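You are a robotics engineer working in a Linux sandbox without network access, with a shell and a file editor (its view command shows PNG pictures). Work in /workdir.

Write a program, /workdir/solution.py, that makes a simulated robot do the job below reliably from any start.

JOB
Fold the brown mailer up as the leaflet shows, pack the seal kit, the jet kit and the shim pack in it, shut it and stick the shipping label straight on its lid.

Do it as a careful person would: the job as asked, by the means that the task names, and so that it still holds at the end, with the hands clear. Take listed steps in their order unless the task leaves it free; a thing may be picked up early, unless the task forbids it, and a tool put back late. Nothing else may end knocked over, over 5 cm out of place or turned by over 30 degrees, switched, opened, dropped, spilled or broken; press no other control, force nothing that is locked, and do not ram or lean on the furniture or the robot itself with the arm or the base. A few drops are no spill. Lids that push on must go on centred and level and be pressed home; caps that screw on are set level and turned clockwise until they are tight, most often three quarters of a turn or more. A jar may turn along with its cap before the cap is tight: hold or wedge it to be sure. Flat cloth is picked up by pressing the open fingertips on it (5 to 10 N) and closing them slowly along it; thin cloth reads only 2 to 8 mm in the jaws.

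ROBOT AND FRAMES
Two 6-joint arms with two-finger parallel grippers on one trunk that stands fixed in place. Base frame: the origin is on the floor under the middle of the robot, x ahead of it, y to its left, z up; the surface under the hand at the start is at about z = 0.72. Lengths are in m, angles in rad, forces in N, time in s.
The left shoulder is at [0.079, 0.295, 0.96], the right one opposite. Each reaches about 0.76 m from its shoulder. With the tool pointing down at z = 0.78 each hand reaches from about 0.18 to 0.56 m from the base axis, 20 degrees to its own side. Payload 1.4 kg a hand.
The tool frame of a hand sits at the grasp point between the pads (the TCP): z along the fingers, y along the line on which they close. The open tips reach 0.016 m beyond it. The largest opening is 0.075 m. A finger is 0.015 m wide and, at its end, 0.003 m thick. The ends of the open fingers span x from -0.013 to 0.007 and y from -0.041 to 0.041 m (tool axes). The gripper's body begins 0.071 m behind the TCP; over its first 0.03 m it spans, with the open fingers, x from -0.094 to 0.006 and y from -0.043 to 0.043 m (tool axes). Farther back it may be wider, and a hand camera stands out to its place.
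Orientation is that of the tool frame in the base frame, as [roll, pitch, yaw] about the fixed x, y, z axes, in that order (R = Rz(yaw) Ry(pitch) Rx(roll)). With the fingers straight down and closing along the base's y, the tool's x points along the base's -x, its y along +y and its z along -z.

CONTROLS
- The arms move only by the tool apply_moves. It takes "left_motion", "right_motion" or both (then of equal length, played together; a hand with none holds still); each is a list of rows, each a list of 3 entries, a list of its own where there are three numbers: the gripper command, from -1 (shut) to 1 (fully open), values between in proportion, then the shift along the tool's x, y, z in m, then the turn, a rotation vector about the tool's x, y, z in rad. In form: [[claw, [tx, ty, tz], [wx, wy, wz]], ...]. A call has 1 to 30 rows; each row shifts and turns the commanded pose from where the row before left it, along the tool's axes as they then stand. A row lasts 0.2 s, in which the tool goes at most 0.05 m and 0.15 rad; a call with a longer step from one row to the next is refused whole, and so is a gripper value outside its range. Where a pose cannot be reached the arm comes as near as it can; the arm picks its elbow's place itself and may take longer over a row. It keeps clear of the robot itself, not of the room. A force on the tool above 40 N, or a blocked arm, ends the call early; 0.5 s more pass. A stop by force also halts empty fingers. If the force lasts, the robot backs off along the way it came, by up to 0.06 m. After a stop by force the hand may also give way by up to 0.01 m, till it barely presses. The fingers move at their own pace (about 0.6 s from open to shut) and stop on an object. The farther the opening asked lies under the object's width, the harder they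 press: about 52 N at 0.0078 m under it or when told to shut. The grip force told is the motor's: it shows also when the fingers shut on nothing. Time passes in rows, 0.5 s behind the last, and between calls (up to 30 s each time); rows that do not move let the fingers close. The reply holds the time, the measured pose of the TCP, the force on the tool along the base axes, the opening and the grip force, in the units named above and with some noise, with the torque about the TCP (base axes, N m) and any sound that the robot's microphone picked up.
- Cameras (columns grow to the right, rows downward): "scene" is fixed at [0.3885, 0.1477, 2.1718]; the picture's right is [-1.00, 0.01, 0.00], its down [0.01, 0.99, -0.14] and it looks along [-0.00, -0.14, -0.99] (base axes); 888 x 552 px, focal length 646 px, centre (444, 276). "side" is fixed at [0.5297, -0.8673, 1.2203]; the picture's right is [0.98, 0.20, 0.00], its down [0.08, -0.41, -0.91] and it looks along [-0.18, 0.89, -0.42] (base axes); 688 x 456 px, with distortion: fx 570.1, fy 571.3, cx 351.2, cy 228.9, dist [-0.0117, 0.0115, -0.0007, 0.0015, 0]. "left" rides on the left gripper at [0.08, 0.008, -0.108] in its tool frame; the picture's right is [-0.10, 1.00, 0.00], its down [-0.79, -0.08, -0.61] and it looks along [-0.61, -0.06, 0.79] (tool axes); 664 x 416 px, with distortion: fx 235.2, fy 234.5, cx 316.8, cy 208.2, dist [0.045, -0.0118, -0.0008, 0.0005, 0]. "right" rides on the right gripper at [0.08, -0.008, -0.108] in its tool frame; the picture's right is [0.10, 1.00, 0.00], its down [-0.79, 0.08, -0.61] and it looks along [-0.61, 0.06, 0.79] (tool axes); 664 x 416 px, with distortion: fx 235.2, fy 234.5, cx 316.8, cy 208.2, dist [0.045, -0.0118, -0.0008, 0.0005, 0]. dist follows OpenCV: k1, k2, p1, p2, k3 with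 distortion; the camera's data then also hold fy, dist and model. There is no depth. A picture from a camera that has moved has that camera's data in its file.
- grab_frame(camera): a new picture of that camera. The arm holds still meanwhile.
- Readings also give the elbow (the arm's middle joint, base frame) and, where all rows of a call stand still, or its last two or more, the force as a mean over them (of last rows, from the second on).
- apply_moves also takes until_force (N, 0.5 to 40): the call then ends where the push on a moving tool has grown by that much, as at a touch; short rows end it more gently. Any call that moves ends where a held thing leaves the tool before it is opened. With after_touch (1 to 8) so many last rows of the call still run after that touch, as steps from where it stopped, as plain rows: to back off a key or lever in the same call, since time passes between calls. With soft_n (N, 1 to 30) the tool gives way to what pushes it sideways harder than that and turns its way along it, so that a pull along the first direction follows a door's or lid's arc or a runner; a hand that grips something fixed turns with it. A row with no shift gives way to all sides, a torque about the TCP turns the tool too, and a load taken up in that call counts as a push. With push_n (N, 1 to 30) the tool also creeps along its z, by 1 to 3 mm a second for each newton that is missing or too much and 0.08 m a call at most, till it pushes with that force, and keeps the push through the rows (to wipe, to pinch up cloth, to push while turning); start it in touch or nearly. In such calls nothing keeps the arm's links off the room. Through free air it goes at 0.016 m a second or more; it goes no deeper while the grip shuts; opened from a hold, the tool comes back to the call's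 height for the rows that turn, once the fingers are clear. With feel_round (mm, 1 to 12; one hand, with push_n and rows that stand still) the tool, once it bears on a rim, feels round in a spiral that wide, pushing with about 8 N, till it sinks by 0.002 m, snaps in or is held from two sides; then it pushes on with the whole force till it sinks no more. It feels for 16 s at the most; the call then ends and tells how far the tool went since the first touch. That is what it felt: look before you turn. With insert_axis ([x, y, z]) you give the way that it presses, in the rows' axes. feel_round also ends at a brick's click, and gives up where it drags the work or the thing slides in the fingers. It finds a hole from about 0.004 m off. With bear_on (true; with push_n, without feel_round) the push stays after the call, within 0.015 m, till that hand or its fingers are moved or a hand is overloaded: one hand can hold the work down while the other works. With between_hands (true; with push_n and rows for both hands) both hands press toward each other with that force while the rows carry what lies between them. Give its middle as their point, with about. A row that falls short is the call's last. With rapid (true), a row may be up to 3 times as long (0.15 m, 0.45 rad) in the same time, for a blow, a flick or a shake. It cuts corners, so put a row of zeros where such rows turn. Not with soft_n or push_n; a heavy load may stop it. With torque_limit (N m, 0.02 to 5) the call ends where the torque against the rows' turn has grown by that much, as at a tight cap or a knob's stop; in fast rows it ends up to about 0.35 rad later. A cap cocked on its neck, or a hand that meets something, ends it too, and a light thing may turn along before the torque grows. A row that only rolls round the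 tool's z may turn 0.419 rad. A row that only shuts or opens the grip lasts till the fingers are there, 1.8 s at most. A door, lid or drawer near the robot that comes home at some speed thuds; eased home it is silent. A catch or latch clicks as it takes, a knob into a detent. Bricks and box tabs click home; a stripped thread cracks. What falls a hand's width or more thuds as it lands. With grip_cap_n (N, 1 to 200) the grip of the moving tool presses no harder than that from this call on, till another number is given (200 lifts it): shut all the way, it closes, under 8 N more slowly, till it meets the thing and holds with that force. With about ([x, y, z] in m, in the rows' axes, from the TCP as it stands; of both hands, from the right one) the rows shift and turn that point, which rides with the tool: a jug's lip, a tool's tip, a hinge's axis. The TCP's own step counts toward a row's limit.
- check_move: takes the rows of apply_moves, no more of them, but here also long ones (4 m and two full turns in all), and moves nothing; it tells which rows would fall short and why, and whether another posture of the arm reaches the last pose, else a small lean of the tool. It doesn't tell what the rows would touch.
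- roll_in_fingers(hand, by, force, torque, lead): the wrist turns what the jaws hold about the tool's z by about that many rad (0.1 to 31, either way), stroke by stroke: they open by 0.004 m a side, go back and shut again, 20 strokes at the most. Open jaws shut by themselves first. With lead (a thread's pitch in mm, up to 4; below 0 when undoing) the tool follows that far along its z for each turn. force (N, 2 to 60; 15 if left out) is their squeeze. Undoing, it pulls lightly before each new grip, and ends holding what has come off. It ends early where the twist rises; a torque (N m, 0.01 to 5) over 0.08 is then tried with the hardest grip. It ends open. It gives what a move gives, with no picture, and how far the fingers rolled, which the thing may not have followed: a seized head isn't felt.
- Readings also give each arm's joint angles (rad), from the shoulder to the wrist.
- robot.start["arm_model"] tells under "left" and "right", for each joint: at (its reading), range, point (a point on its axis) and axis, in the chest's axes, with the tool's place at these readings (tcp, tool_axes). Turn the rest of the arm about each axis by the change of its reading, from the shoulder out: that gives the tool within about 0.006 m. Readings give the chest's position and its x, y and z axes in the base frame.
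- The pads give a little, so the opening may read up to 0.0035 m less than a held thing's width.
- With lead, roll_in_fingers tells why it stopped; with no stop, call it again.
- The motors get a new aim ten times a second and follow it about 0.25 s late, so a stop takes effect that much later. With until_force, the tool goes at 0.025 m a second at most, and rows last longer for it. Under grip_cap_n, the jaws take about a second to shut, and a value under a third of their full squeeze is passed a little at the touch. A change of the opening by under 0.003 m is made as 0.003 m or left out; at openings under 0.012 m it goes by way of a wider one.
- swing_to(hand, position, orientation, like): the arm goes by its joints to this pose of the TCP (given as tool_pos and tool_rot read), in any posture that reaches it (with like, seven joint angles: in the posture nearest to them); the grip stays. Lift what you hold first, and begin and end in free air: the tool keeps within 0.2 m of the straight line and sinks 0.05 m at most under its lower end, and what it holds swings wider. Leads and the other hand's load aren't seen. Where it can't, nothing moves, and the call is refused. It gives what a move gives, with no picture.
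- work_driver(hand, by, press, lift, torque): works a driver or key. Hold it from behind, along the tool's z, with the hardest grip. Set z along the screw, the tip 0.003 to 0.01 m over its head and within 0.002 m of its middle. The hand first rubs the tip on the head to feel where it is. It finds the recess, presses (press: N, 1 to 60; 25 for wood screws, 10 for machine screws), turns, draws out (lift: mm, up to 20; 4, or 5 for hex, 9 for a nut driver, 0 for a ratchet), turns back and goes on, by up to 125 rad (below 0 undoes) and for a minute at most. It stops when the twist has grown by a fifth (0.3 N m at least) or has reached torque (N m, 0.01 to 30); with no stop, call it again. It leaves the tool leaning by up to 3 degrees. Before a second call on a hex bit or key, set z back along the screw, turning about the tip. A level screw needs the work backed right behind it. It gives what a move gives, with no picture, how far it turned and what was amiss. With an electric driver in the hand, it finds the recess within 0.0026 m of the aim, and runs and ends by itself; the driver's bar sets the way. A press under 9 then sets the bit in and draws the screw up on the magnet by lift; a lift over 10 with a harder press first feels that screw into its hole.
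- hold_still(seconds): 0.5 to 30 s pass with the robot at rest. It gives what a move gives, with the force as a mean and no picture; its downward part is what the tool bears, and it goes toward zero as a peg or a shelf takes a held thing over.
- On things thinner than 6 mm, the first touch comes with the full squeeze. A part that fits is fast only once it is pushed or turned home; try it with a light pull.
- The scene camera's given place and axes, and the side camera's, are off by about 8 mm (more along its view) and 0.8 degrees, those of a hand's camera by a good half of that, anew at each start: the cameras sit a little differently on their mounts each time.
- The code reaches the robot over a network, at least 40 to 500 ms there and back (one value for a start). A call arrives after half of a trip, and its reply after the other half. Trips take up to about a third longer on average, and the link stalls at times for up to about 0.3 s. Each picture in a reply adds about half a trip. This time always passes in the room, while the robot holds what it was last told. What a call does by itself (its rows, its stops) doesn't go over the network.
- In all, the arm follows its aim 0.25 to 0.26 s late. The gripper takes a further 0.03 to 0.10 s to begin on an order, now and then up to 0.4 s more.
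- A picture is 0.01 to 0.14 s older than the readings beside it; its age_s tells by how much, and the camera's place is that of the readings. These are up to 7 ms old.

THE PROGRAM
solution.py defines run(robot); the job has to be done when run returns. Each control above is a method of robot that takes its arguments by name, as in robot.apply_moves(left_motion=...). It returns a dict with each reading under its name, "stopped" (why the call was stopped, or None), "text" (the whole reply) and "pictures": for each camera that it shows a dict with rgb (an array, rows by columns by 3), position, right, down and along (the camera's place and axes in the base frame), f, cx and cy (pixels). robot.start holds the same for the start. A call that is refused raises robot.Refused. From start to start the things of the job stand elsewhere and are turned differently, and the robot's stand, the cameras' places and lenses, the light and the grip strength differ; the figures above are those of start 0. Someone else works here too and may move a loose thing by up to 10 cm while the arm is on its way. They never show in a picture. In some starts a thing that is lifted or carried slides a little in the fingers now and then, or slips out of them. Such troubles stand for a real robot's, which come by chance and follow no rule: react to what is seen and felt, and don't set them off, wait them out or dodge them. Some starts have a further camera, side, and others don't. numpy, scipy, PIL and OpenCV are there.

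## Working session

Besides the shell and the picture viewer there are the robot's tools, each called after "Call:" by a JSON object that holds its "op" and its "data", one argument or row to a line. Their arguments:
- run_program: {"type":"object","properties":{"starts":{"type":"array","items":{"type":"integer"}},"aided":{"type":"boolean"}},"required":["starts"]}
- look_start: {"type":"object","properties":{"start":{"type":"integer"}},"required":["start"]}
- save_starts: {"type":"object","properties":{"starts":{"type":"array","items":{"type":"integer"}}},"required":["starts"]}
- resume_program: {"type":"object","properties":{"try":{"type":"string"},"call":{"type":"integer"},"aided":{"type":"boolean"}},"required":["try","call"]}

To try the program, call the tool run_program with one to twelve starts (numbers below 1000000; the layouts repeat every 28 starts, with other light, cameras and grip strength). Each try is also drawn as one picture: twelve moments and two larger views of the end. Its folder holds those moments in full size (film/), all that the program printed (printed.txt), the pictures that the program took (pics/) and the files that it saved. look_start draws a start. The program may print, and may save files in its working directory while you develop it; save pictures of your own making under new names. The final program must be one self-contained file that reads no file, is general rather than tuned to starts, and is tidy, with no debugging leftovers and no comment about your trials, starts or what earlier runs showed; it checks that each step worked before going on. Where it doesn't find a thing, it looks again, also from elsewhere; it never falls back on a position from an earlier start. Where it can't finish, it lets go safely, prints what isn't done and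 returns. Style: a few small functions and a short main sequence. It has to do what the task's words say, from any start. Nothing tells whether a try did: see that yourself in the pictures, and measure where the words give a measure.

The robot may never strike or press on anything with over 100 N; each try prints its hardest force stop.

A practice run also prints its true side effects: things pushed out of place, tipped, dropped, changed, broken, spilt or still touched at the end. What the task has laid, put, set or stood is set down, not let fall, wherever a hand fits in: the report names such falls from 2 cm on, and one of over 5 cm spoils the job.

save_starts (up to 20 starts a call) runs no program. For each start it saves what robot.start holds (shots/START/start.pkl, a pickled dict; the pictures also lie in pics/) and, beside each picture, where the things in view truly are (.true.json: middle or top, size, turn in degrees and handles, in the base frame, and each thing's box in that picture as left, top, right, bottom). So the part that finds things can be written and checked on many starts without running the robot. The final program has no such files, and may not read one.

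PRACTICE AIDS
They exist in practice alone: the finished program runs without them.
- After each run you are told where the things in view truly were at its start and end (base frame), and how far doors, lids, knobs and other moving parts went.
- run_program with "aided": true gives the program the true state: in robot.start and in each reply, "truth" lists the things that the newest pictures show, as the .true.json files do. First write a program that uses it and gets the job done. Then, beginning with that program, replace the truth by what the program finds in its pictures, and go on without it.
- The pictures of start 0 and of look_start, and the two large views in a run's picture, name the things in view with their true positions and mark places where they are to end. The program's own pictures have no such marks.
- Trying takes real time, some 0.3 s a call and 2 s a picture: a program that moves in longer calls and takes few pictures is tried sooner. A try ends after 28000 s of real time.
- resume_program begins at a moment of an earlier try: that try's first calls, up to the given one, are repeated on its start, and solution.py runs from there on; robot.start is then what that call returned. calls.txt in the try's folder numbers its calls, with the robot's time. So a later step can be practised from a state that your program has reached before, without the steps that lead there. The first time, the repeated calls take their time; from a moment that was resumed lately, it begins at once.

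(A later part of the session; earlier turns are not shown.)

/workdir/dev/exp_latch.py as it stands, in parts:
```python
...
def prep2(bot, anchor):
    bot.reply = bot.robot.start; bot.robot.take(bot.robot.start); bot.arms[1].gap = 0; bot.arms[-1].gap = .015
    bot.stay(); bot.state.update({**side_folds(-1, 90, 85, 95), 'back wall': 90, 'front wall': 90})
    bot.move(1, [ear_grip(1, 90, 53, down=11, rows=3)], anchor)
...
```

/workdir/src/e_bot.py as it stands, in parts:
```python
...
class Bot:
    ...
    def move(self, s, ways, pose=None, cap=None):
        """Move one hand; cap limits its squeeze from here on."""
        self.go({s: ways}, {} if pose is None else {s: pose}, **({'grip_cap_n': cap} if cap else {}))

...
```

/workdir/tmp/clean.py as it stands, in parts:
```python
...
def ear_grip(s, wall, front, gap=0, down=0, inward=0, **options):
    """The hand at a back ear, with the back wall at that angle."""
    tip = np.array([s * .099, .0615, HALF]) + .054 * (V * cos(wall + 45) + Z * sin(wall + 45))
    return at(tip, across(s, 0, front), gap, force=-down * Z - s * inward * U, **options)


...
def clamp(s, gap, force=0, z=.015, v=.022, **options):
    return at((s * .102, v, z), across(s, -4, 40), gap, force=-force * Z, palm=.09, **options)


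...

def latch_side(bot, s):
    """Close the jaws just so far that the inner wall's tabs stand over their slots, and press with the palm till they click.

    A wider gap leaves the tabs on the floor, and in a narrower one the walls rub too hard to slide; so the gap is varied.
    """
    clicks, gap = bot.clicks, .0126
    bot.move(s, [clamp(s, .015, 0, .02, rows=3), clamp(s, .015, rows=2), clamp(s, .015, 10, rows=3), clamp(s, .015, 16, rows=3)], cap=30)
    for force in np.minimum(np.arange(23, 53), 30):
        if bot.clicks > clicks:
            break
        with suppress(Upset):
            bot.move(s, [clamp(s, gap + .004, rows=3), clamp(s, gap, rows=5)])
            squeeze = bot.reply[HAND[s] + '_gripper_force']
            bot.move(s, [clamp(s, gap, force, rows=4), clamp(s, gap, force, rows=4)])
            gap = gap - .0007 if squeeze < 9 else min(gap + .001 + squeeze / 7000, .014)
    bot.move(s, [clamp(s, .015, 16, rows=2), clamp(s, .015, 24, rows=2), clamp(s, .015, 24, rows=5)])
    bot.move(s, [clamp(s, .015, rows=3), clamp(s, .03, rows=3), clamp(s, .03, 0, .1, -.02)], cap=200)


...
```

```bash
cd /workdir; cat dev/harness.py; cat src/a_geo.py | sed -n 1,175p
```

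```text
# ================================================================ development harness
import pickle, traceback, time, copy, glob, os, sys
T0 = time.time()
OPT = dict(resume=None, first=None, last=99, then=None, snap=())
LOG = None
SHORT = {'front wall': 'F', 'back wall': 'B', 'lid': 'LID', 'tuck': 'TK'}
def ab(n): return SHORT.get(n, ''.join(w[0] for w in n.split()))
def log(*a):
    LOG.write(' '.join(map(str, a)) + '\n'); LOG.flush()
def mm(x, k=1000): return ','.join(f'{a * k:.0f}' for a in x)
def where():
    fs = [f for f in traceback.extract_stack() if f.filename.endswith('solution.py') and f.lineno < NLINES and f.name not in ('go', 'play', 'travel', 'move', 'run', 'until', '<lambda>', '<listcomp>', '<genexpr>', 'view', 'stand_back')]
    return '/'.join(f.name for f in fs[-2:]) + f':{fs[-1].lineno}' if fs else '-'
class Spy:
    def __init__(s, robot):
        s.r = robot; s.n = 0; s.start = robot.start; s.Refused = robot.Refused; s.T = {}; s.shown = {}; s.npic = 0; s.t = 0; s.last = 0, 0; s.take(robot.start)
    def take(s, r):
        s.t = r.get('time_s', s.t)
        for t in r.get('truth', []):
            n = t['name'].replace('brown mailer ', '').replace('lid wing', 'wing').replace('lid tuck', 'tuck').replace('tuck flap', 'tuck')
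            s.T[n] = dict(t, n=s.n)
    def __getattr__(s, k):
        def f(**a):
            s.n += 1
            try: r = getattr(s.r, k)(**a)
            except s.Refused as e:
                log(s.n, 'REFUSED', k, e); raise
            s.take(r)
            if k == 'grab_frame':
                s.npic += 1
                p = r['pictures'][a['camera']]; p['seq'] = s.npic
            if k == 'check_move' and 'short' in r['text']: log(s.n, 'check', where(), r['text'][:150].replace('\n', ' '))
            if k == 'apply_moves':
                s.last = s.n, r['time_s']
                extra = ' '.join(l for l in r['text'].split('\n') if l and not l.startswith(('left_', 'right_', 'time_s', 'chest', 'left joints', 'right joints', 'truth', 'stops so far', 'stopped in')))[:200]
                if extra or r['stopped']: log(s.n, '!!', where(), (r['stopped'] or '')[:90], extra)
            return r
        return f
    def changes(s, bot):
        o = []
        for n, t in s.T.items():
            if n == 'brown mailer':
                d = rz(-bot.state['yaw']) @ (np.array(t['centre']) - [*bot.pose[:2], TABLE])
                o.insert(0, f"M{mm(d)}/{wrap(t['yaw'] - bot.state['yaw']):.0f}" + (f"/T{t['tilt']}" if t['tilt'] else ''))
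            elif 'now' in t and abs(t['now'] - s.shown.get(n, 0)) > 1.4:
                o.append(f"{ab(n)}={t['now']:.0f}"); s.shown[n] = t['now']
        return ' '.join(o)
def fresh(bot, k):
    t = bot.robot.T[k]; return f"{ab(k)}{t['now']:.1f}" + '?' * (t['n'] < bot.robot.n - len(OPT.get('cams', [])))
_go, _track, _View, _look, _survey = Bot.go, track, View.__init__, Bot.look, survey
def go(bot, ways, poses=(), **options):
    try: _go(bot, ways, poses, **options)
    except Upset as e:
        log(bot.robot.n, 'UPSET', where(), str(e)[:40], bot.robot.changes(bot)); raise
    o = []; origin, axes = frame(bot.pose)
    for s in ways:
        a = bot.arms[s]; p = a.tip(a.read(bot.reply))[0]
        o.append(f"{a.name[0].upper()} {mm(axes.T @ (p - origin))} e{mm(axes.T @ (p - a.tip(a.q)[0]))} F{mm(axes.T @ bot.reply[a.name + '_force'], 1)} w{bot.width(s) * 1000:.0f}" + (' r' + mm(axes.T @ turn_vector(a.tip(a.read(bot.reply))[1] @ a.tip(a.q)[1].T), 57.3) if OPT.get('rot') else ''))
    wh = where()
    if any(k in wh for k in OPT['snap']):
        for c in OPT.get('cams', ['side']):
            try: bot.robot.grab_frame(camera=c); o.append(f'pic{bot.robot.npic}')
            except Exception: pass
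    if ('latch' in wh or OPT.get('tab')) and bot.robot.T:
        s = OPT.get('tab') or next(iter(ways)); a, b, c = (bot.robot.T[f'{HAND[s]} {k}']['now'] for k in ('outer wall', 'wall top', 'inner wall'))
        o.append(f"TAB {103.5 + 70.8 * cos(a) + 6.7 * cos(a + b) + 72.5 * cos(a + b + c):.2f},{1.35 + 70.8 * sin(a) + 6.7 * sin(a + b) + 72.5 * sin(a + b + c):.2f} o{a:.1f} t{b:.1f} {fresh(bot, 'back wall')} {fresh(bot, 'front wall')} gap {bot.arms[s].gap * 1000:.1f}>{bot.width(s) * 1000:.1f} g{bot.reply[HAND[s] + '_gripper_force']:.0f}")
    if 'label' in wh and 'shipping label' in bot.robot.T:
        t = bot.robot.T['shipping label']; o.append(f"LAB {mm(axes.T @ (np.array(t['centre']) - origin))} y{wrap(t['yaw'] - bot.state['yaw'], 180):.1f} T{t['tilt']} z{mm(np.array(t['foot_top_z']) - TABLE)}")
    log(bot.robot.n, f'{bot.robot.t:.0f}s', wh, *o, bot.robot.changes(bot))
Bot.go = go
def view_init(v, picture, name, arm=None, q=None):
    _View(v, picture, name, arm, q); v.meta = ({k: x for k, x in picture.items() if k != 'rgb'}, name, q)
View.__init__ = view_init
LOOKS = []
def track(views, state, choices, span):
    t = time.process_time(); new = _track(views, state, choices, span); spy = BOT.robot
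    LOOKS.append(dict(views=[v.meta for v in views], state=dict(state), choices=choices, span=span, new=new, truth=copy.deepcopy(spy.T), n=spy.n, where=where()))
    pickle.dump(LOOKS, open('looks.pkl', 'wb'))
    if new is None: log('   LOOK failed'); return new
    o = [f"{ab(k)} {state[k]:.0f}>{new[k]:.0f}" + (f"({spy.T[k]['now']:.0f}{'?' * (spy.T[k]['n'] < spy.n - 3)})" if k in spy.T else '') for k in dict.fromkeys(k for c in choices for k in c[0])]
    t_ = spy.T.get('brown mailer'); e = ''
    if t_: e = f"err {mm(pose_of(new)[:2] - t_['centre'][:2])}/{wrap(new['yaw'] - t_['yaw']):.1f}"
    log(f"   LOOK#{len(LOOKS) - 1} pic{spy.npic} {mm(pose_of(new)[:2])}/{new['yaw']:.1f} moved {mm((pose_of(new) - pose_of(state))[:2])}/{new['yaw'] - state['yaw']:.1f} {e}", *o, f'cpu {time.process_time() - t:.1f}')
    return new
def look(bot, *a, **k):
    _look(bot, *a, **k); checkpoint(bot, 'c'); log('   ck', bot.robot.last[0])
Bot.look = look
TRUE = {'board': 'parts order board', 'label': 'shipping label'}
def survey(bot, *names):
    v = _survey(bot, *names); o = []
    for n in names:
        p, t = bot.things[n], bot.robot.T.get(TRUE.get(n, n))
        o.append(f"{n} {mm(p[:2])}/{p[2]:.0f}" + (f" err {mm(p[:2] - t['centre'][:2])}/{wrap(p[2] - t['yaw'], 90):.0f} z{t['centre'][2] - TABLE:.3f} T{t['tilt']}" if t else ''))
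    log(f'   SURVEY pic{bot.robot.npic}', *o); return v
for _n in ('find_board', 'find_kit', 'find_label'):
    def _f(*a, _g=globals()[_n], _n=_n, **k):
        r = _g(*a, **k)
        if a[0].arm or _n == 'find_label': log('   ', _n, a[0].name, f'pic{BOT.robot.npic}', None if r is None else f'{mm(r[:2])}/{r[2]:.0f}')
        return r
    globals()[_n] = _f
_Upset = Upset.__init__
def upset_init(e, *a):
    _Upset(e, *a)
    if LOG and 'reach' not in str(a) and 'row' not in str(a): log('   raise', *a, where())
Upset.__init__ = upset_init
STEP = [0]
def checkpoint(bot, name):
    d = {k: v for k, v in vars(bot).items() if k not in ('robot', 'arms', 'reply', 'last')}
    pickle.dump((d, {s: vars(a) for s, a in bot.arms.items()}, {k: v for k, v in bot.reply.items() if k != 'pictures'}, bot.robot.last[0], STEP[0], bot.robot.T), open(f'ck_{name}_{bot.robot.last[1]}.pkl', 'wb'))
def run(robot):
    global LOG, BOT
    LOG = open('log.txt', 'w'); spy = Spy(robot); first = 0
    if OPT['resume']:
        cks = [pickle.load(open(f, 'rb')) for f in sorted(glob.glob(f"/workdir/runs/*/ck_*_{robot.start['time_s']}.pkl"))]
        d, arms, reply, spy.n, first, spy.T = pickle.load(open('/workdir/runs/' + OPT['ck'], 'rb')) if OPT.get('ck') else [c for c in cks if np.allclose(c[2]['left_joint angles'], robot.start['left_joint angles'], atol=.003)][-1]
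        spy.last = spy.n, robot.start['time_s']
        bot = Bot.__new__(Bot); vars(bot).update(d, robot=spy, reply=reply, arms={s: Arm.__new__(Arm) for s in arms})
        for s in arms: vars(bot.arms[s]).update(arms[s])
        vars(bot).setdefault('last', {}); vars(bot).setdefault('clicks', 0); vars(bot).setdefault('busy', 1); vars(bot).setdefault('doubted', {})
    else:
        bot = Bot(spy)
    BOT = bot; first = first if OPT['first'] is None else OPT['first']
    try:
        if OPT['then']: OPT['then'](bot)
        for i, (name, step) in list(enumerate(STEPS))[first:OPT['last'] + 1]:
            STEP[0] = i; log(f'==== {i} {name} call {spy.last[0]} sim {spy.t:.0f} real {time.time() - T0:.0f}')
            if i: checkpoint(bot, f's{i}')
            step(bot)
            if i == 0: log('   CAL', *[f"{n} {np.round(corrections(bot.state, n) * ([1000] * 3 + [1] * 9 + [1000] * 3), 1).tolist()}" for n in ('scene', 'right', 'left')], f'line {bot.line:.3f} front {table_front(bot):.3f}')
        STEP[0] += 1; checkpoint(bot, f's{STEP[0]}'); log(f'==== END call {spy.n} sim {spy.t:.0f} real {time.time() - T0:.0f}')
        print('done', spy.n, round(spy.t))
    except (GiveUp, Upset, robot.Refused) as e:
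        log('==== FAILED', STEP[0], repr(e)); print('FAILED step', STEP[0], str(e)[:100], spy.n, round(spy.t))
        if not OPT.get('stay'): bot.back_off()
    except Exception:
        log(traceback.format_exc()); print(traceback.format_exc()[-400:])
    log('TRUTH', *[f"{ab(n)}={t['now']:.0f}" for n, t in spy.T.items() if 'now' in t])
"""Fold a mailer from its flat blank, pack three kits in it, shut it and label it.

Places on the mailer are given in its own frame: u to the right, v to the back (the lid's side),
z up from the table. A side s is +1 (right) or -1 (left). Angles are in degrees.
"""
import re
from contextlib import suppress
from dataclasses import dataclass, replace
from functools import partial

import cv2
import numpy as np
from scipy.spatial.transform import Rotation

TABLE = .72
TIP = .016                                  # the fingertips lie this far beyond the TCP
OPEN = .075
STIFFNESS = np.array([80, 80, 80, 10, 10, 10.])   # of the joints, N m / rad
SAG = np.radians([0, .068, .09, .26, .65, 0])     # of the links, which the motors do not read, rad / N m
WEIGHTS = np.array([14.4, 9.6, 4.6, 3.9, 6.9])    # of the links from the upper arm out, N
JOINTS = [0, 1, 3, 4, 5, 6]                 # the readings that belong to real joints
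HAND = {1: 'right', -1: 'left'}
U, V, Z = np.eye(3)
DOWN = np.diag([-1., 1, -1])
WORLD = (0, 0, 0)
FREE = 35                                   # how far a hand in free air may be turned from what is asked
SQUARE = -90                                # the mailer's yaw when its front faces the robot


class GiveUp(Exception):
    """A step cannot be done."""


class Upset(Exception):
    """A move was cut short or a grip missed: back off, look and try again."""


# ---------------------------------------------------------------- geometry

def sin(a):
    return np.sin(np.radians(a))


def cos(a):
    return np.cos(np.radians(a))


def wrap(a, period=360):
    return (a + period / 2) % period - period / 2


def turn(vector):
    return cv2.Rodrigues(np.array(vector, float))[0]


def turn_vector(R):
    return Rotation.from_matrix(R).as_rotvec()


def rx(a):
    return turn(U * np.radians(a))


def ry(a):
    return turn(V * np.radians(a))


def rz(a):
    return turn(Z * np.radians(a))


def frame(pose):
    """Origin and axes of a pose (x, y, yaw) on the table."""
    return np.array([pose[0], pose[1], TABLE]), rz(pose[2])


def place(points, pose):
    origin, axes = frame(pose)
    return origin + np.asarray(points) @ axes.T


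def rectangle(u0, u1, v0, v1, z=0.):
    return np.array([(u0, v0, z), (u1, v0, z), (u1, v1, z), (u0, v1, z)])


def shoulder(s):
    return np.array([.06, -s * .3])


def across(s, out=0, front=0):
    """The jaws close along u and the hand's back points along v. It leans out to its own side and to the front."""
    return ry(s * out) @ rx(front) @ rz(90) @ DOWN


def along(s, out=0, front=0, yaw=0):
    """The jaws close along v and the hand's back points to the middle, less yaw."""
    return rx(front) @ ry(s * out) @ rz(90 + s * (90 - yaw)) @ DOWN


def heading(direction, lean, tilt=0):
    """The hand's back and its fingers' lean point in that direction; tilt leans it to the right of that."""
    return rz(direction - 90) @ across(1, tilt, lean)


def level(pitch):
    """The fingers point along x, this far below the level, one above the other."""
    return ry(pitch - 90) @ rz(90) @ DOWN


# ---------------------------------------------------------------- the blank

def make_panels():
    """name: (parent, direction across the crease, place of the crease, outline on the flat blank)"""
    def whole(half):
        return half + [(-u, v) for u, v in half[::-1]]
    panels = {
        'base': (None, U, 0, whole([(.1035, -.0615), (.1035, .0615)])),
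        'front wall': ('base', -V, .0615, whole([(.1, -.1325), (.1, -.0615)])),
        'back wall': ('base', V, .0615, whole([(.1, .0615), (.1, .1326)])),
        'lid': ('back wall', V, .1326, whole([(.0915, .1326), (.0915, .2515)])),
        'tuck': ('lid', V, .2515,
                 whole([(.0873, .2515), (.0873, .298), (.085, .307), (.079, .3135), (.069, .316)]))}
    ear = [(.1, .0645), (.158, .0645), (.158, .116), (.134, .13), (.1, .13)]
    inner = [(.2505, .0195), (.2535, .022), (.2535, .043), (.2505, .0455), (.2505, .056), (.181, .0595)]
    wing = [(.0915, .1345), (.11, .1405), (.125, .15), (.141, .167), (.154, .187), (.154, .223), (.0915, .2435)]
    for s, side in HAND.items():
        for name, parent, crease, outline in [
                ('front ear', 'front wall', .1, [(u, -v) for u, v in ear[::-1]]),
                ('back ear', 'back wall', .1, ear),
                ('outer wall', 'base', .1035, rectangle(.1035, .1743, -.0625, .0625)[:, :2]),
                ('wall top', side + ' outer wall', .1743, rectangle(.1743, .181, -.0595, .0595)[:, :2]),
                ('inner wall', side + ' wall top', .181, [(u, -v) for u, v in inner[::-1]] + inner),
                ('wing', 'lid', .0915, wing)]:
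            panels[f'{side} {name}'] = (parent, s * U, crease, [(s * u, v) for u, v in outline][::s])
    return {name: (*p[:3], np.array([(u, v, 0) for u, v in p[3]])) for name, p in panels.items()}


PANELS = make_panels()
HALF = .00135                               # half the card's thickness
LID_TOP = .0725


def panel_frames(folds):
    """Turn and shift of each panel, in the mailer's frame, with the creases at these angles."""
    rocked = rx(-folds.get('base', 0))      # the blank may have rocked back onto its lid
    frames = {'base': (rocked, Z * HALF + (V - rocked @ V) * .0615)}
    for name, (parent, out, crease, _) in list(PANELS.items())[1:]:
        R, t = frames[parent]
        T = turn(np.radians(folds.get(name, 0)) * np.array([out[1], -out[0], 0]))
        frames[name] = R @ T, t + R @ (out - T @ out) * crease
    return frames


def on_panel(name, folds, u, v, z=0):
    R, t = panel_frames(folds)[name]
    return t + R @ [u, v, z]


def outlines(folds):
    return [t + PANELS[name][3] @ R.T for name, (R, t) in panel_frames(folds).items()]


def make_rim():
    """Points along the panels' edges: panel number, place, direction."""
    rim = []
    for i, (*_, outline) in enumerate(PANELS.values()):
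        for a, b in zip(outline, np.roll(outline, -1, 0)):
            length = np.linalg.norm(b - a)
            rim += [(i, a + (b - a) * d / length, (b - a) / length) for d in np.arange(.004, length - .003, .006)]
    return [np.array(column) for column in zip(*rim)]


RIM_PANEL, RIM_POINT, RIM_WAY = make_rim()
```

```bash
cd /workdir; cat >> dev/exp_latch.py <<'EOF'
def latch_exp6(bot):
    A = (.398, -.039, -93.7); prep2(bot, A); s = -1
    bot.move(1, [ear_grip(1, 88, 51, down=3, rows=3)], A)
    for v in .022, -.002, -.008, -.014:
        if bot.clicks: break
        with suppress(Upset):
            bot.move(s, [clamp(s, .018, 0, .02, rows=3), clamp(s, .018, 0, .02, v, rows=4), clamp(s, .018, 0, .02, v, rows=3)], A, cap=30)
            bot.move(s, [clamp(s, .018, 0, .02, rows=4), clamp(s, .016, 0, rows=3), clamp(s, .0118, 0, rows=5)], A)
            bot.move(s, [clamp(s, .0118, 26, rows=4), clamp(s, .0118, 26, rows=3)], A)
EOF
dev/build "exec(open('/workdir/dev/exp_latch.py').read()); OPT.update(resume=True, ck='100_start23/ck_c_581.2.pkl', then=latch_exp6, first=10, last=9, snap=('latch',), cams=['scene','side','left','right'], stay=True, tab=-1)"; sed -n '/def move/,/^    def look/p' src/e_bot.py | head -80
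```

```text
    def move(self, s, ways, pose=None, cap=None):
        """Move one hand; cap limits its squeeze from here on."""
        self.go({s: ways}, {} if pose is None else {s: pose}, **({'grip_cap_n': cap} if cap else {}))

    def reaches(self, s, way):
        way = way.seen_from(self.pose)
        return self.arms[s].solve(way.tip, way.R, self.arms[s].q, 1) is not None

    def can(self, s, ways, pose):
        """Whether the hand could go through these waypoints."""
        arm = self.arms[s]
        try:
            plan = arm.plan([replace(way, give=2).seen_from(pose) for way in ways])
        except Upset:
            return False
        commands = [arm.told] + [row[1] for row in plan[::-(len(plan) // 30 + 1)][::-1]]
        rows = [[2 * arm.gap / OPEN - 1] + [part.tolist() for part in arm.step(*pair)] for pair in zip(commands, commands[1:])]
        return 'short' not in self.robot.check_move(**{HAND[s] + '_motion': rows})['text']

    def width(self, s):
        return self.reply[HAND[s] + '_grip_width']

    def felt(self, s, finger=None):
        """Where the readings put the fingertips, or the finger on that side, in the mailer's frame."""
        arm, (origin, axes) = self.arms[s], frame(self.pose)
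        tip, R = arm.tip(arm.read(self.reply))
        tip, y = axes.T @ (tip - origin), axes.T @ R[:, 1]
        return tip if finger is None else tip + y * np.sign(y @ finger) * self.width(s) / 2

    def here(self, s, shift=(0, 0, 0), pose=None, **options):
        """A waypoint where the hand was last sent, without its push."""
        arm, (origin, axes) = self.arms[s], frame(self.pose if pose is None else pose)
        tip, R = arm.tip(arm.q)
        return at(axes.T @ (tip - origin) + shift, axes.T @ R, **{'gap': arm.gap, **options})

    def rise(self, s, z=.14, pose=None):
        """Waypoints that ease the hand's push and lift it to at least this height."""
        here = self.here(s, pose=pose, rows=2, give=FREE)
        return [here] * bool(self.arms[s].force.any()) + [here.shifted(Z * max(z - here.tip[2], 0), rows=1)]

    def back_off(self):
        """Let go of everything, draw the fingers out the way they point and lift both hands."""
        for s in self.busy, -self.busy:
            here = self.here(s, rows=3, give=FREE)
            opened = replace(here, gap=min(1.5 * self.width(s) + .02, OPEN))
            with suppress(Upset):
                self.move(s, [here, opened, opened.shifted(-.07 * here.R[:, 2], pace=.015)], cap=200)
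            with suppress(Upset):
                self.move(s, self.rise(s, .17))

    def view(self, s=None):
        """A new picture from that hand's camera, or from the scene camera."""
        name, arm = HAND.get(s, 'scene'), self.arms.get(s)
        picture = self.robot.grab_frame(camera=name)['pictures'][name]
        return View(picture, name, arm, arm and arm.read(self.reply)).aim(self.state)

    def travel(self, spots):
        """Take the hands to these waypoints of the base frame, keeping as high as the start or the end."""
        ways = {s: self.rise(s, spot.tip[2], WORLD) for s, spot in spots.items()}
        for s, spot in spots.items():
            spot = replace(spot, give=FREE)
            ways[s] += [spot.shifted((ways[s][-1].tip - spot.tip) * Z), replace(spot, rows=2)]
        self.go(ways, dict.fromkeys(spots, WORLD))

    def stand_back(self, sides, x, y, z=.17):
        """Take these hands to where their cameras see that place from either side."""
        self.travel({s: at((np.clip(x, .31, .43), np.clip(y - s * .22, -.33, .33), z), rz(SQUARE) @ along(s, 35, 0, 10), .05)
                     for s in sides})

    def look(self, *choices, sides=(1, -1)):
```

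Call:
{"op": "resume_program", "data": {
  "try": "runs/100_start23",
  "call": 282,
  "aided": true
}}

```text
start 23: the program ran to its end; ended at 653 s after 28 calls; force stops 0; side effects: post board was pushed out of place; post box right back ear is still touched; post box left inner is still touched; post box left side is still touched; post box left roll is still touched; picture: runs/103_start23/film.png
truly, at the start (base frame, m): brown mailer middle [0.308, -0.122, 0.721], turned -122.0 degrees; seal kit middle [0.404, 0.297, 0.74], turned -140.0 degrees; brown mailer inside top [0.312, -0.124, 0.723], turned -122.0 degrees; jet kit middle [0.508, 0.175, 0.74], turned -140.0 degrees; shim pack middle [0.456, 0.236, 0.74], turned -140.0 degrees; shipping label middle [0.407, -0.502, 0.795], turned -70.0 degrees; brown mailer front wall middle [0.226, -0.071, 0.721], turned to 0.0 degrees (shut 90.0, open 0.0); brown mailer back wall middle [0.391, -0.173, 0.721], turned to -0.0 degrees (shut 90.0, open 0.0); brown mailer right outer wall middle [0.235, -0.241, 0.721], turned to 0.0 degrees (shut 90.0, open 0.0); brown mailer right front ear middle [0.16, -0.181, 0.721], turned to -0.0 degrees (shut 90.0, open 0.0); brown mailer right back ear middle [0.322, -0.281, 0.721], turned to 0.0 degrees (shut 90.0, open 0.0); brown mailer left outer wall middle [0.381, -0.004, 0.721], turned to 0.0 degrees (shut 90.0, open 0.0); brown mailer right wall top middle [0.215, -0.274, 0.721], turned to 0.0 degrees (shut 90.0, open 0.0); brown mailer left front ear middle [0.294, 0.037, 0.721], turned to -0.0 degrees (shut 90.0, open 0.0); brown mailer left back ear middle [0.457, -0.064, 0.721], turned to 0.0 degrees (shut 90.0, open 0.0); brown mailer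 left wall top middle [0.402, 0.029, 0.721], turned to 0.0 degrees (shut 90.0, open 0.0)
truly, at the end (base frame, m): brown mailer middle [0.414, -0.05, 0.721], turned -99.0 degrees; seal kit middle [0.38, 0.361, 0.74], turned -97.0 degrees; brown mailer inside top [0.418, -0.05, 0.723], turned -99.0 degrees; jet kit middle [0.539, 0.343, 0.74], turned -96.0 degrees; shim pack middle [0.46, 0.352, 0.74], turned -96.0 degrees; shipping label middle [0.407, -0.502, 0.795], turned -70.0 degrees; brown mailer left outer wall middle [0.43, 0.052, 0.757], turned to 90.2 degrees (shut 90.0, open 0.0); brown mailer left front ear middle [0.391, 0.055, 0.759], turned to 89.8 degrees (shut 90.0, open 0.0); brown mailer left inner wall middle [0.429, 0.046, 0.76], turned to 114.4 degrees (shut 90.0, open 0.0); brown mailer right back ear middle [0.432, -0.154, 0.756], turned to 88.5 degrees (shut 90.0, open 0.0); brown mailer left wall top middle [0.429, 0.049, 0.794], turned to 65.5 degrees (shut 90.0, open 0.0); brown mailer right front ear middle [0.361, -0.144, 0.759], turned to 87.8 degrees (shut 90.0, open 0.0); brown mailer right outer wall middle [0.393, -0.187, 0.722], turned to 0.1 degrees (shut 90.0, open 0.0); brown mailer right wall top middle [0.387, -0.225, 0.722], turned to 0.4 degrees (shut 90.0, open 0.0); brown mailer right lid wing middle [0.468, -0.178, 0.852], turned to 0.1 degrees (shut 90.0, open 0.0); brown mailer front wall middle [0.349, -0.04, 0.756], turned to 82.6 degrees (shut 90.0, open 0.0)
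truly, parts that move: brown mailer front wall turns from 90 (shut) to 0 (open) degrees: 0 at the start, 0 to 91.2 on the way, 82.6 at the end; brown mailer back wall turns from 90 (shut) to 0 (open) degrees: -0 at the start, -0 to 91.2 on the way, 89.8 at the end; brown mailer right outer wall turns from 90 (shut) to 0 (open) degrees: 0 at the start, 0 to 0.3 on the way, 0.1 at the end; brown mailer right front ear turns from 90 (shut) to 0 (open) degrees: -0 at the start, -0 to 87.8 on the way, 87.8 at the end; brown mailer right back ear turns from 90 (shut) to 0 (open) degrees: 0 at the start, 0 to 91.2 on the way, 88.5 at the end; brown mailer left outer wall turns from 90 (shut) to 0 (open) degrees: 0 at the start, 0 to 90.4 on the way, 90.2 at the end; brown mailer right wall top turns from 90 (shut) to 0 (open) degrees: 0 at the start, 0 to 0.4 on the way, 0.4 at the end; brown mailer left front ear turns from 90 (shut) to 0 (open) degrees: -0 at the start, -0 to 90 on the way, 89.8 at the end
done 297 652
```

```bash
cd /workdir; cut -c1-230 runs/103_start23/log.txt | head -40; ls runs/103_start23/pics | head -8
```

```text
272 607s - R 100,22,41 e-0,1,2 F2,-1,13 w2 TAB 91.48,2.97 o90.1 t62.6 B91.2 F88.8 gap 15.0>15.5 g1 M4,7,1/-3 F=89 B=91 rfe=88 rbe=89 low=90 lfe=90 lbe=90 lwt=63 riw=26 liw=113
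273 608s - R 100,27,44 e0,5,3 F-1,-0,2 w2 TAB 91.29,3.07 o90.3 t61.4 B89.9 F88.8 gap 15.0>15.5 g1 M4,7,1/-3
274 611s - L -97,23,22 e4,4,2 F-0,1,1 w18 TAB 87.86,3.92 o89.9 t58.0 B89.8 F88.8 gap 18.0>18.5 g1 M4,7,1/-3 B=90 lwt=58 liw=114
275 614s - L -98,23,23 e2,4,8 F-2,-1,3 w11 TAB 97.08,3.01 o90.4 t59.5 B89.8 F88.8 gap 11.8>11.0 g5 M5,7,1/-3 lwt=60 liw=120
276 616s - L -101,16,17 e-1,-2,2 F1,2,23 w11 TAB 97.27,2.90 o90.3 t60.7 B89.8 F88.8? gap 11.8>11.0 g5 M5,7,1/-3
277 619s - L -94,2,24 e6,8,4 F2,2,-0 w18 TAB 87.98,4.27 o90.0 t54.2 B89.8 F91.2 gap 18.0>18.0 g0 M6,3,1/0 F=91 rbe=91 lwt=54 liw=118
278 !! - stopped in row 12 (left hand): the held thing left the tool; the commanded pose is now the 
281 625s - L -101,15,21 e0,-3,6 F-0,-3,6 w11 TAB 97.16,2.92 o90.4 t60.4 B89.8? F91.2 gap 11.8>11.2 g4 M6,9,2/-3 rbe=88 lwt=60 liw=119
282 627s - L -103,8,13 e-2,-10,-2 F-1,-3,28 w12 TAB 97.20,2.76 o90.3 t62.0 B89.8? F91.2 gap 11.8>11.5 g6 M6,9,2/-3 lwt=62 liw=118
283 630s - L -93,-4,24 e8,8,4 F1,2,-0 w18 TAB 88.56,4.13 o90.0 t54.8 B89.8? F89.0 gap 18.0>17.5 g1 M7,3,1/0 F=89 rbe=91 lwt=55
284 !! - stopped in row 10 (left hand): the held thing left the tool; the commanded pose is now the 
287 637s - L -96,17,21 e4,-1,6 F-2,-3,5 w12 TAB 95.57,3.25 o90.4 t57.3 B89.8? F89.1 gap 11.8>12.3 g4 M9,13,1/-5 rbe=88 lwt=57 liw=121
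288 !! - stopped in row 5 (left hand): the held thing left the tool; the commanded pose is now the  
291 642s - L -99,4,8 e1,-14,-7 F2,-2,25 w12 TAB 97.00,2.38 o90.1 t65.9 B89.8? F82.8 gap 11.8>11.5 g1 M10,14,2/-5 F=83 lwt=66 liw=114
292 644s - L -92,-9,23 e8,8,3 F2,2,-0 w18 TAB 88.18,4.00 o89.9 t56.8 B89.8? F82.0 gap 18.0>17.7 g1 M8,4,1/-1 rbe=91 lwt=57 liw=116
293 !! - stopped in row 12 (left hand): the held thing left the tool; the commanded pose is now the 
296 650s - L -95,15,18 e5,-3,3 F-2,-3,3 w12 TAB 96.69,2.98 o90.4 t59.8 B89.8? F82.4 gap 11.8>11.8 g2 M11,14,1/-5 rbe=88 lwt=60 liw=119
297 652s - L -98,7,10 e3,-11,-5 F0,-2,24 w12 TAB 97.15,2.42 o90.2 t65.4 B89.8? F82.6 gap 11.8>11.8 g2 M11,14,1/-5 lwt=65 liw=114
==== END call 297 sim 652 real 223
TRUTH F=83 B=90 row=0 rfe=88 rbe=88 low=90 rwt=0 lfe=90 lbe=90 lwt=65 rw=0 LID=-1 riw=26 liw=114 TK=-0 lw=0ls: cannot access 'runs/103_start23/pics': No such file or directory
```

```bash
cd /workdir; grep -h 'TAB' runs/099_start23/log.txt | cut -c1-170 | head -12; echo; grep -h 'TAB' runs/100_start23/log.txt | awk '{$2="";print}' | sed 's/fold_left_side\///; s/act\///; s/latch_side//' | cut -c1-130 | awk 'NR<14 || NR>125' | head -60
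```

```text
242 516s - R 100,23,37 e0,-1,-3 F-2,-0,9 w2 r-1,-0,-0 TAB 93.78,2.28 o90.3 t67.2 lbe88.9? lfe90.0 gap 15.0>14.7 g1 M2,7,1/-4 F=88 B=83 rfe=85 rbe=87 low=90 lfe=90 lbe=89 
243 518s - L -104,21,21 e-2,-1,6 F-1,-2,6 w12 r-0,1,-0 TAB 97.16,2.14 o90.3 t67.9 lbe88.9? lfe90.0 gap 12.5>12.3 g3 M2,7,1/-4 liw=112
244 520s - L -104,20,19 e-2,-2,4 F-2,-2,14 w12 r-0,1,-1 TAB 97.14,2.08 o90.3 t68.4 lbe88.9? lfe90.0 gap 12.5>12.3 g2 M2,7,1/-4
245 522s - L -104,18,16 e-2,-4,1 F-1,-2,25 w12 r-1,1,-1 TAB 97.29,0.83 o90.3 t79.6 lbe88.9? lfe90.0 gap 12.5>12.5 g3 M2,7,1/-4 lwt=80 liw=101

282  :1251 L -98,21,19 e3,-1,4 F0,-1,19 w16 TAB 91.79,2.82 o89.9 t64.1 lbe90.1? lfe89.6 gap 15.0>15.5 g1 M4,7,1/-3 lwt=64 liw=111
283  :1256 L -100,24,22 e2,2,7 F-0,-3,6 w12 TAB 96.20,2.55 o90.3 t64.1 lbe90.1? lfe90.4 gap 12.6>11.8 g2 M5,7,1/-3 liw=115
284  :1258 L -100,18,17 e2,-4,2 F-2,-2,26 w12 TAB 97.25,2.35 o90.2 t66.0 lbe90.1? lfe89.8 gap 12.6>11.8 g2 M5,7,1/-3 lwt=66
285  :1256 L -101,24,22 e1,2,7 F0,1,4 w12 TAB 97.23,2.31 o90.2 t66.4 lbe90.1? lfe89.7 gap 11.9>11.5 g3 M5,7,1/-3 liw=114
286  :1258 L -102,18,16 e-0,-4,1 F-0,-1,23 w12 TAB 97.22,2.29 o90.1 t66.7 lbe90.1? lfe89.7 gap 11.9>11.5 g3 M5,7,1/-3
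287  :1256 L -98,24,22 e4,2,7 F-2,-1,1 w11 TAB 96.78,2.44 o90.1 t65.3 lbe90.1? lfe89.7 gap 11.2>11.2 g1 M6,7,1/-3
288  :1258 L -100,20,16 e1,-2,1 F-2,-3,26 w12 TAB 96.79,2.17 o90.0 t67.9 lbe90.1? lfe89.6 gap 11.2>11.5 g1 M6,7,1/-3 lwt=68 liw=11
289  :1256 L -99,25,22 e3,3,7 F-2,-2,4 w11 TAB 97.28,2.15 o90.0 t68.1 lbe90.1? lfe89.6 gap 10.5>10.7 g8 M6,8,1/-3
290  :1258 L -101,18,16 e1,-4,1 F-1,1,24 w11 TAB 97.29,2.16 o90.1 t67.9 lbe90.1? lfe89.7 gap 10.5>10.7 g9 M6,7,1/-3
291  :1256 L -99,26,22 e3,4,7 F-2,-2,4 w11 TAB 97.30,2.18 o90.1 t67.7 lbe90.1? lfe89.7 gap 9.8>10.7 g6 M6,8,1/-3
292  :1258 L -102,17,13 e0,-5,-2 F-2,-2,27 w11 TAB 97.29,2.16 o90.1 t67.9 lbe90.1? lfe89.7 gap 9.8>11.0 g8 M6,8,1/-3
293  :1256 L -100,26,21 e2,4,6 F-5,-6,4 w11 TAB 97.29,2.16 o90.1 t67.9 lbe90.1? lfe89.7 gap 9.1>10.7 g13 M6,8,2/-3
294  :1258 L -101,17,13 e1,-5,-2 F-1,-0,26 w10 TAB 97.20,2.25 o90.1 t67.1 lbe90.1? lfe89.7 gap 9.1>10.5 g13 M6,8,1/-3
500  :1256 R 94,20,20 e-8,-2,5 F1,-4,5 w12 TAB 95.29,2.21 o90.3 t67.4 rbe90.4 rfe90.4 gap 12.6>12.5 g1 M-0,8,1/2 rwt=67 riw=111
501  :1258 R 99,15,17 e-3,-7,2 F-1,-2,24 w12 TAB 95.97,2.05 o89.9 t69.2 rbe89.6 rfe89.6 gap 12.6>12.5 g1 M-0,8,1/2 rwt=69
502  :1256 R 95,21,21 e-7,-1,6 F-1,-4,4 w12 TAB 97.01,2.07 o90.2 t68.6 rbe90.1 rfe90.1 gap 11.9>11.8 g1 M-0,8,1/2
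503  :1258 R 99,16,15 e-3,-6,0 F-2,-2,26 w12 TAB 97.24,0.56 o89.9 t82.3 rbe89.6 rfe89.6 gap 11.9>11.8 g1 M-0,8,1/2 rwt=82 riw=98
504  :1260 R 98,16,14 e-4,-6,-1 F-1,-3,27 w15 TAB 97.20,0.28 o89.7 t84.9 rbe89.6 rfe89.6 gap 15.0>14.7 g0 M-0,8,1/2 rwt=85 riw=95
505  :1261 R 100,-17,99 e-2,3,-1 F-1,1,-2 w30 TAB 96.07,0.39 o89.6 t84.1 rbe89.6 rfe89.5 gap 30.0>29.7 g0 M-0,8,1/2
```

```bash
cd /workdir; for s in 21 22 28 30 33 41 46; do echo "-- $s"; grep -h 'overfold' runs/095_start$s/log.txt | tail -6 | awk '{$1="";$2="";$3="";print}' | cut -c1-110; grep -h 'parts that move' -r runs/095_start$s/*.txt | head -1 | cut -c1-200; done; ls runs/095_start21 | head -30 | tr '\n' ' '
```

```text
-- 21
   L -33,-12,30 e-3,2,-5 F-2,-8,4 w20 M-8,-1,1/0 rfe=-4 F=137 lfe=-4
   L -34,-5,30 e-4,-2,-5 F3,1,10 w33 M-8,-1,1/0 rfe=-14 F=142 lfe=-14
   L -37,2,18 e-7,-2,-9 F3,-1,27 w33 M-8,-1,1/0 rfe=-78 F=161 lfe=-78
   L -37,2,17 e-7,-5,-3 F1,-1,28 w33 M-8,-1,1/0
   L -38,0,13 e-8,-9,1 F0,-4,31 w33 M-8,-1,1/0
   L -33,-61,130 e-3,0,-1 F1,2,-1 w50 M-8,-1,2/0 rfe=-45 F=97 lfe=-45
-- 22
   R 34,-12,31 e4,2,-4 F-4,3,4 w21 M7,3,1/0 F=137 lfe=-4 rfe=-4
   R 34,-3,32 e4,1,-3 F-3,-1,11 w33 M7,3,1/0 F=143 lfe=-16 rfe=-16
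   R 36,3,18 e6,-0,-8 F-1,-2,28 w33 M7,3,1/0 F=162 lfe=-78 rfe=-78
   R 35,3,18 e5,-3,-2 F-0,-2,29 w33 M7,3,1/0
   R 37,1,14 e7,-7,1 F1,-4,31 w33 M7,3,1/0
   R 32,-63,128 e2,-2,-2 F0,1,-1 w50 M7,3,1/0 F=96 lfe=-45 rfe=-45
-- 28
   L -32,-13,27 e-2,1,-8 F2,1,4 w20 M3,15,1/-1 F=137 rfe=-4 lfe=-4
   L -34,-6,28 e-4,-2,-7 F2,1,10 w33 M3,15,1/-1 F=141 rfe=-12 lfe=-12
   L -33,1,12 e-3,-2,-15 F2,-2,24 w33 M3,15,1/-1 F=161 rfe=-77 lfe=-77
   L -34,0,11 e-4,-6,-8 F1,-2,27 w33 M3,15,1/-1
   L -34,1,10 e-4,-8,-2 F1,-3,29 w33 M3,15,1/-1 rfe=-79 lfe=-79
   L -30,-62,126 e0,-0,-4 F0,0,-1 w50 M3,15,2/-1 F=96 rfe=-45 lfe=-45
-- 30
   R 35,-16,28 e5,-2,-7 F-3,2,2 w20 M2,6,1/1 F=137 rfe=-4 lfe=-4
   R 35,-7,29 e5,-4,-6 F-0,-4,9 w33 M2,6,1/1 F=141 rfe=-11 lfe=-11
   R 35,-2,14 e5,-5,-12 F-3,-2,25 w33 M2,6,1/1 F=161 rfe=-77 lfe=-77
   R 35,-2,14 e5,-8,-6 F-2,-3,25 w33 M2,6,1/1
   R 35,-2,13 e5,-11,1 F-1,-2,30 w33 M2,6,1/1 rfe=-79 lfe=-79
   R 32,-63,129 e2,-2,-1 F1,-0,-2 w50 M2,6,2/1 F=96 rfe=-45 lfe=-45
-- 33
   R 33,-16,27 e3,-1,-8 F-0,-5,5 w20 M1,-3,1/1 rfe=-4 F=137 lfe=-4
   R 33,-7,28 e3,-4,-7 F-1,-2,10 w32 M1,-3,1/1 rfe=-12 F=141 lfe=-12
   R 34,-1,15 e4,-4,-12 F-1,-3,25 w32 M1,-3,1/1 rfe=-77 F=161 lfe=-77
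   R 34,-1,14 e4,-7,-5 F-2,-2,28 w32 M1,-3,1/1
   R 34,-1,13 e4,-10,1 F-0,-4,32 w32 M1,-3,1/1 rfe=-79 lfe=-79
   R 29,-62,125 e-1,-0,-5 F-0,0,-1 w50 M1,-3,1/1 rfe=-45 F=96 lfe=-45
-- 41
   L -34,-16,29 e-4,-2,-6 F-5,-10,6 w20 M-4,2,1/0 rfe=-5 F=137 lfe=-5
   L -34,-5,30 e-4,-2,-5 F3,0,11 w33 M-4,2,1/0 rfe=-15 F=143 lfe=-15
   L -35,-1,16 e-5,-4,-11 F2,-1,27 w33 M-4,2,1/0 rfe=-78 F=161 lfe=-78
   L -35,-1,16 e-5,-7,-4 F2,-2,29 w33 M-4,2,1/0
   L -36,-2,13 e-6,-11,0 F2,-3,32 w33 M-4,2,1/0
   L -31,-63,127 e-1,-1,-3 F-1,0,-2 w50 M-4,2,2/0 rfe=-45 F=96 lfe=-45
-- 46
   R 32,-17,29 e2,-2,-6 F1,-6,5 w20 M5,3,1/-0 F=137 rfe=-4 lfe=-4
   R 32,-7,30 e2,-3,-5 F-2,1,11 w33 M5,3,1/-0 F=142 rfe=-14 lfe=-14
   R 34,-1,16 e4,-4,-10 F-1,-3,25 w33 M5,3,1/-0 F=161 rfe=-78 lfe=-78
   R 34,-1,16 e4,-7,-4 F-1,-2,26 w33 M5,3,1/-0
   R 34,-1,14 e4,-10,2 F-0,-3,32 w33 M5,3,1/-0
   R 29,-64,127 e-1,-2,-3 F1,0,-2 w50 M5,3,1/-0 F=96 rfe=-45 lfe=-45
calls.txt ck_c_1006.4.pkl ck_c_1023.3.pkl ck_c_104.0.pkl ck_c_1067.2.pkl ck_c_1130.0.pkl ck_c_130.8.pkl ck_c_158.3.pkl ck_c_186.0.pkl ck_c_213.3.pkl ck_c_241.2.pkl ck_c_263.7.pkl ck_c_292.8.pkl ck_c_315.0.pkl ck_c_352.0.pkl ck_c_378.2.pkl ck_c_404.7.pkl ck_c_426.9.pkl ck_c_446.3.pkl ck_c_478.3.pkl ck_c_511.9.pkl ck_c_545.5.pkl ck_c_567.8.pkl ck_c_581.6.pkl ck_c_61.5.pkl ck_c_638.3.pkl ck_c_655.4.pkl ck_c_732.2.pkl ck_c_755.0.pkl ck_c_773.5.pkl 
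```

```bash
cd /workdir; cat src/b_arm.py; sed -n 1,75p src/e_bot.py
```

```text
# ---------------------------------------------------------------- arms

@dataclass
class Way:
    """A waypoint of the fingertips, and the force with which the tool is to push there."""
    tip: np.ndarray
    R: np.ndarray
    gap: float
    force: np.ndarray
    contact: np.ndarray     # where that force acts: from the fingertips, in the tool's axes
    rows: int               # the least number of rows on the way there
    pace: float             # the longest step of a row
    give: float             # how far the tool may be turned from R where the arm cannot do better

    def seen_from(self, pose):
        origin, axes = frame(pose)
        return replace(self, tip=origin + axes @ self.tip, R=axes @ self.R, force=axes @ self.force)

    def shifted(self, shift, **changes):
        return replace(self, tip=self.tip + shift, **changes)


def at(tip, R, gap=OPEN, finger=None, force=(0, 0, 0), rows=1, pace=.035, grip=None, palm=0, give=8):
    """A waypoint. With finger (a direction), tip places the finger on that side; grip overrides the gap told."""
    y = 0 if finger is None else np.sign(R[:, 1] @ finger) * gap / 2
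    return Way(np.array(tip, float) - R[:, 1] * y, R, gap if grip is None else grip, np.array(force, float),
               np.array([0, y, -palm]), rows, pace, give)


class Arm:
    """Kinematics of one arm, and what it was last told."""

    def __init__(self, start, name):
        model, chest = start['arm_model'][name], np.array(start['chest position'])
        self.name = name
        self.zero = np.array(model['at'])[JOINTS]
        self.range = np.array(model['range'])[JOINTS] + [.03, -.03]
        self.points = np.array(model['point'])[JOINTS] + chest
        self.axes = np.array(model['axis'])[JOINTS]
        self.axes /= np.linalg.norm(self.axes, axis=1)[:, None]
        self.tcp = np.array(model['tcp']) + chest
        self.tool = Rotation.from_matrix(np.array(model['tool_axes']).T).as_matrix()
        self.offset = np.zeros(6)           # true joint angles less their readings, without the sag
        self.shift = np.zeros(3)            # true place of the shoulder less the model's
        self.gap = OPEN
        self.reset(start)

    def reset(self, reply):
        """Take the readings for the command."""
        self.q = self.told = self.read(reply)
        self.force, self.contact = np.zeros(3), np.zeros(3)

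    def read(self, reply):
        return np.array(reply[self.name + '_joint angles'])[JOINTS]

    def chain(self, q):
        """The TCP, the tool's axes, and a point and the axis of each joint."""
        R, t, points, axes = np.eye(3), np.zeros(3), [], []
        for point, axis, angle in zip(self.points, self.axes, q - self.zero):
            points.append(R @ point + t)
            axes.append(R @ axis)
            T = turn(axis * angle)
            t, R = t + R @ (point - T @ point), R @ T
        return R @ self.tcp + t, R @ self.tool, np.array(points), np.array(axes)

    def sag(self, q):
        p, R, points, axes = self.chain(q)
        middles = np.vstack([(points[1:4] + points[2:5]) / 2, points[5], p + R @ [-.03, 0, -.09]])
        levers = np.einsum('jki,ji->jk', middles - points[:, None], np.cross(-Z, axes))
        return SAG * (np.triu(levers, -1) @ WEIGHTS)

    def tip(self, q):
        """Where the point between the fingertips truly is at these readings, and the tool's axes."""
        p, R = self.chain(q + self.offset + self.sag(q))[:2]
        return p + self.shift + R[:, 2] * TIP, R

    def solve(self, tip, R, q, give):
        """The readings near q that put the fingertips there, turned no more than give from R; None if there are none."""
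        def step(J):
            return np.linalg.solve(J.T @ J + 3e-5 * np.eye(6), J.T @ np.r_[miss, .04 * twist])

        for i in range(40):
            if i % 4 == 0:
                bend = self.offset + self.sag(q)
            p, R0, points, axes = self.chain(q + bend)
            p = p + R0[:, 2] * TIP
            miss, twist = tip - self.shift - p, turn_vector(R @ R0.T)
            J = np.vstack([np.cross(axes, p - points).T, .04 * axes.T])
            change = step(J)
            change = step(J * (np.where(change > 0, self.range[:, 1] - q, q - self.range[:, 0]) > 1e-6))
            if np.abs(change).max() < 3e-4:
                break
            q = np.clip(q + change * min(1, .3 / np.abs(change).max()), *self.range.T)
        return q if np.linalg.norm(miss) < give / 2500 and np.linalg.norm(twist) < np.radians(give) else None

    def loaded(self, q, force, contact):
        """The command that makes the soft joints, standing at q, push with this force at that point of the tool."""
        p, R, points, axes = self.chain(q + self.offset)
        return q + np.cross(axes, p + R @ (contact + TIP * Z) - points) @ force / STIFFNESS

    def plan(self, ways):
        """Rows of (posture, command, gap, force, contact, number of the waypoint) that lead through these waypoints."""
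        q, told, force, contact, plan = self.q, self.told, self.force, self.contact, []
        tip, R = self.tip(q)
        for number, way in enumerate(ways):
            twist = turn_vector(R.T @ way.R)
            n = int(np.ceil(max(way.rows, np.linalg.norm(way.tip - tip) / way.pace, np.linalg.norm(twist) / .13,
                                np.linalg.norm((way.force - force) * [1, 1, .4]) / 4)))
            for share in np.arange(1, n + 1) / n:
                q = self.solve(tip + (way.tip - tip) * share, R @ turn(twist * share), q, way.give if share == 1 else FREE)
                if q is None:
                    raise Upset(f'the {self.name} hand cannot reach')
                load = force + (way.force - force) * share, contact + (way.contact - contact) * share
                command = self.loaded(q, *load)
                shift, spin = self.step(told, command)
                m = int(max(np.linalg.norm(shift) / .046, np.linalg.norm(spin) / .14)) + 1
                plan += [(q, told + (command - told) * j / m, way.gap, *load, number) for j in range(1, m + 1)]
                told = command
            tip, R, force, contact = way.tip, way.R, way.force, way.contact
        return plan

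    def step(self, q0, q1):
        (p0, R0), (p1, R1) = self.chain(q0)[:2], self.chain(q1)[:2]
        return R0.T @ (p1 - p0), turn_vector(R0.T @ R1)

    def rows(self, plan):
        """The plan as rows for apply_moves; from here on the arm counts as told so."""
        rows = []
        for row in plan:
            shift, spin = self.step(self.told, row[1])
            self.q, self.told, self.gap, self.force, self.contact, _ = row
            rows.append([float(2 * self.gap / OPEN - 1), shift.tolist(), spin.tolist()])
        return rows


# ---------------------------------------------------------------- the robot

POSE_SPREAD = {'x': .02, 'y': .02, 'yaw': 4}


def spread_of(name, sigmas):
    return {(name, i): sigma for i, sigma in enumerate(sigmas)}


def angles(name, low, high):
    return [{name: angle} for angle in range(low, high + 1, 5)]


class Bot:
    """The robot, and what it knows: state holds the mailer's pose, its creases' angles and the cameras' corrections."""

    def __init__(self, robot):
        self.robot, self.reply = robot, robot.start
        self.arms = {s: Arm(robot.start, name) for s, name in HAND.items()}
        self.state = {'x': .33, 'y': 0, 'yaw': SQUARE, **dict.fromkeys(PANELS, 0)}
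        self.things = {}                    # the poses of the board, the kits and the label
        self.doubted = {}                   # those of them that a hand's camera did not bear out
        self.table = self.line = self.board_home = None
        self.busy, self.last = 1, {}        # the hand that moved last, and where each was last sent
        self.clicks = 0                     # how many have been heard

    @property
    def pose(self):
        return pose_of(self.state)

    def go(self, ways, poses=(), **options):
        """Move the hands through their waypoints together. These are in the mailer's frame, or in the hand's of poses."""
        self.busy = next(iter(ways))
        self.play({s: [way.seen_from(dict(poses).get(s, self.pose)) for way in ways[s]] for s in ways}, options)

    def play(self, ways, options):
        """The same in the base frame. It goes on after a stop that only tells that card slid out from between open fingers."""
        plans = {s: self.arms[s].plan(ways[s]) for s in ways}
        n = max(map(len, plans.values()))
        plans = {s: plan + plan[-1:] * (n - len(plan)) for s, plan in plans.items()}
        self.last.update({s: ways[s][-1:] for s in ways})
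        for i in range(0, n, 30):
            rows = {HAND[s] + '_motion': self.arms[s].rows(plan[i:i + 30]) for s, plan in plans.items()}
            self.reply = self.robot.apply_moves(**rows, **options)
            self.clicks += self.reply['text'].count('click')
            if self.reply['stopped'] or 'short' in self.reply['text']:
                reason = self.reply['stopped'] or 'a move fell short'
                self.stay()
                slip = re.search(r'row (\d+) \((\w+) hand\): the held thing left', reason)
                if slip:
                    row, s = min(i + int(slip[1]), n - 1), 1 if slip[2] == 'right' else -1
                    if any(step[2] for step in plans[s][max(row - 4, 0):row + 1]) if s in plans else self.arms[s].gap:
                        return self.play({**self.last, **{s: ways[s][plans[s][row][-1]:] for s in ways}}, options)
                raise Upset(reason)

    def stay(self):
        """A stop changes both arms' commands: tell them to stay just where they are, so that these are known again."""
        for arm in self.arms.values():
            position, orientation, joints = (self.reply[f'{arm.name}_{key}'] for key in ('tool_pos', 'tool_rot', 'joint angles'))
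            arm.reset(self.reply)
            with suppress(self.robot.Refused):
                self.reply = self.robot.swing_to(hand=arm.name, position=position, orientation=orientation, like=joints)

    def move(self, s, ways, pose=None, cap=None):
        """Move one hand; cap limits its squeeze from here on."""
        self.go({s: ways}, {} if pose is None else {s: pose}, **({'grip_cap_n': cap} if cap else {}))

    def reaches(self, s, way):
        way = way.seen_from(self.pose)
        return self.arms[s].solve(way.tip, way.R, self.arms[s].q, 1) is not None

    def can(self, s, ways, pose):
        """Whether the hand could go through these waypoints."""
        arm = self.arms[s]
        try:
```

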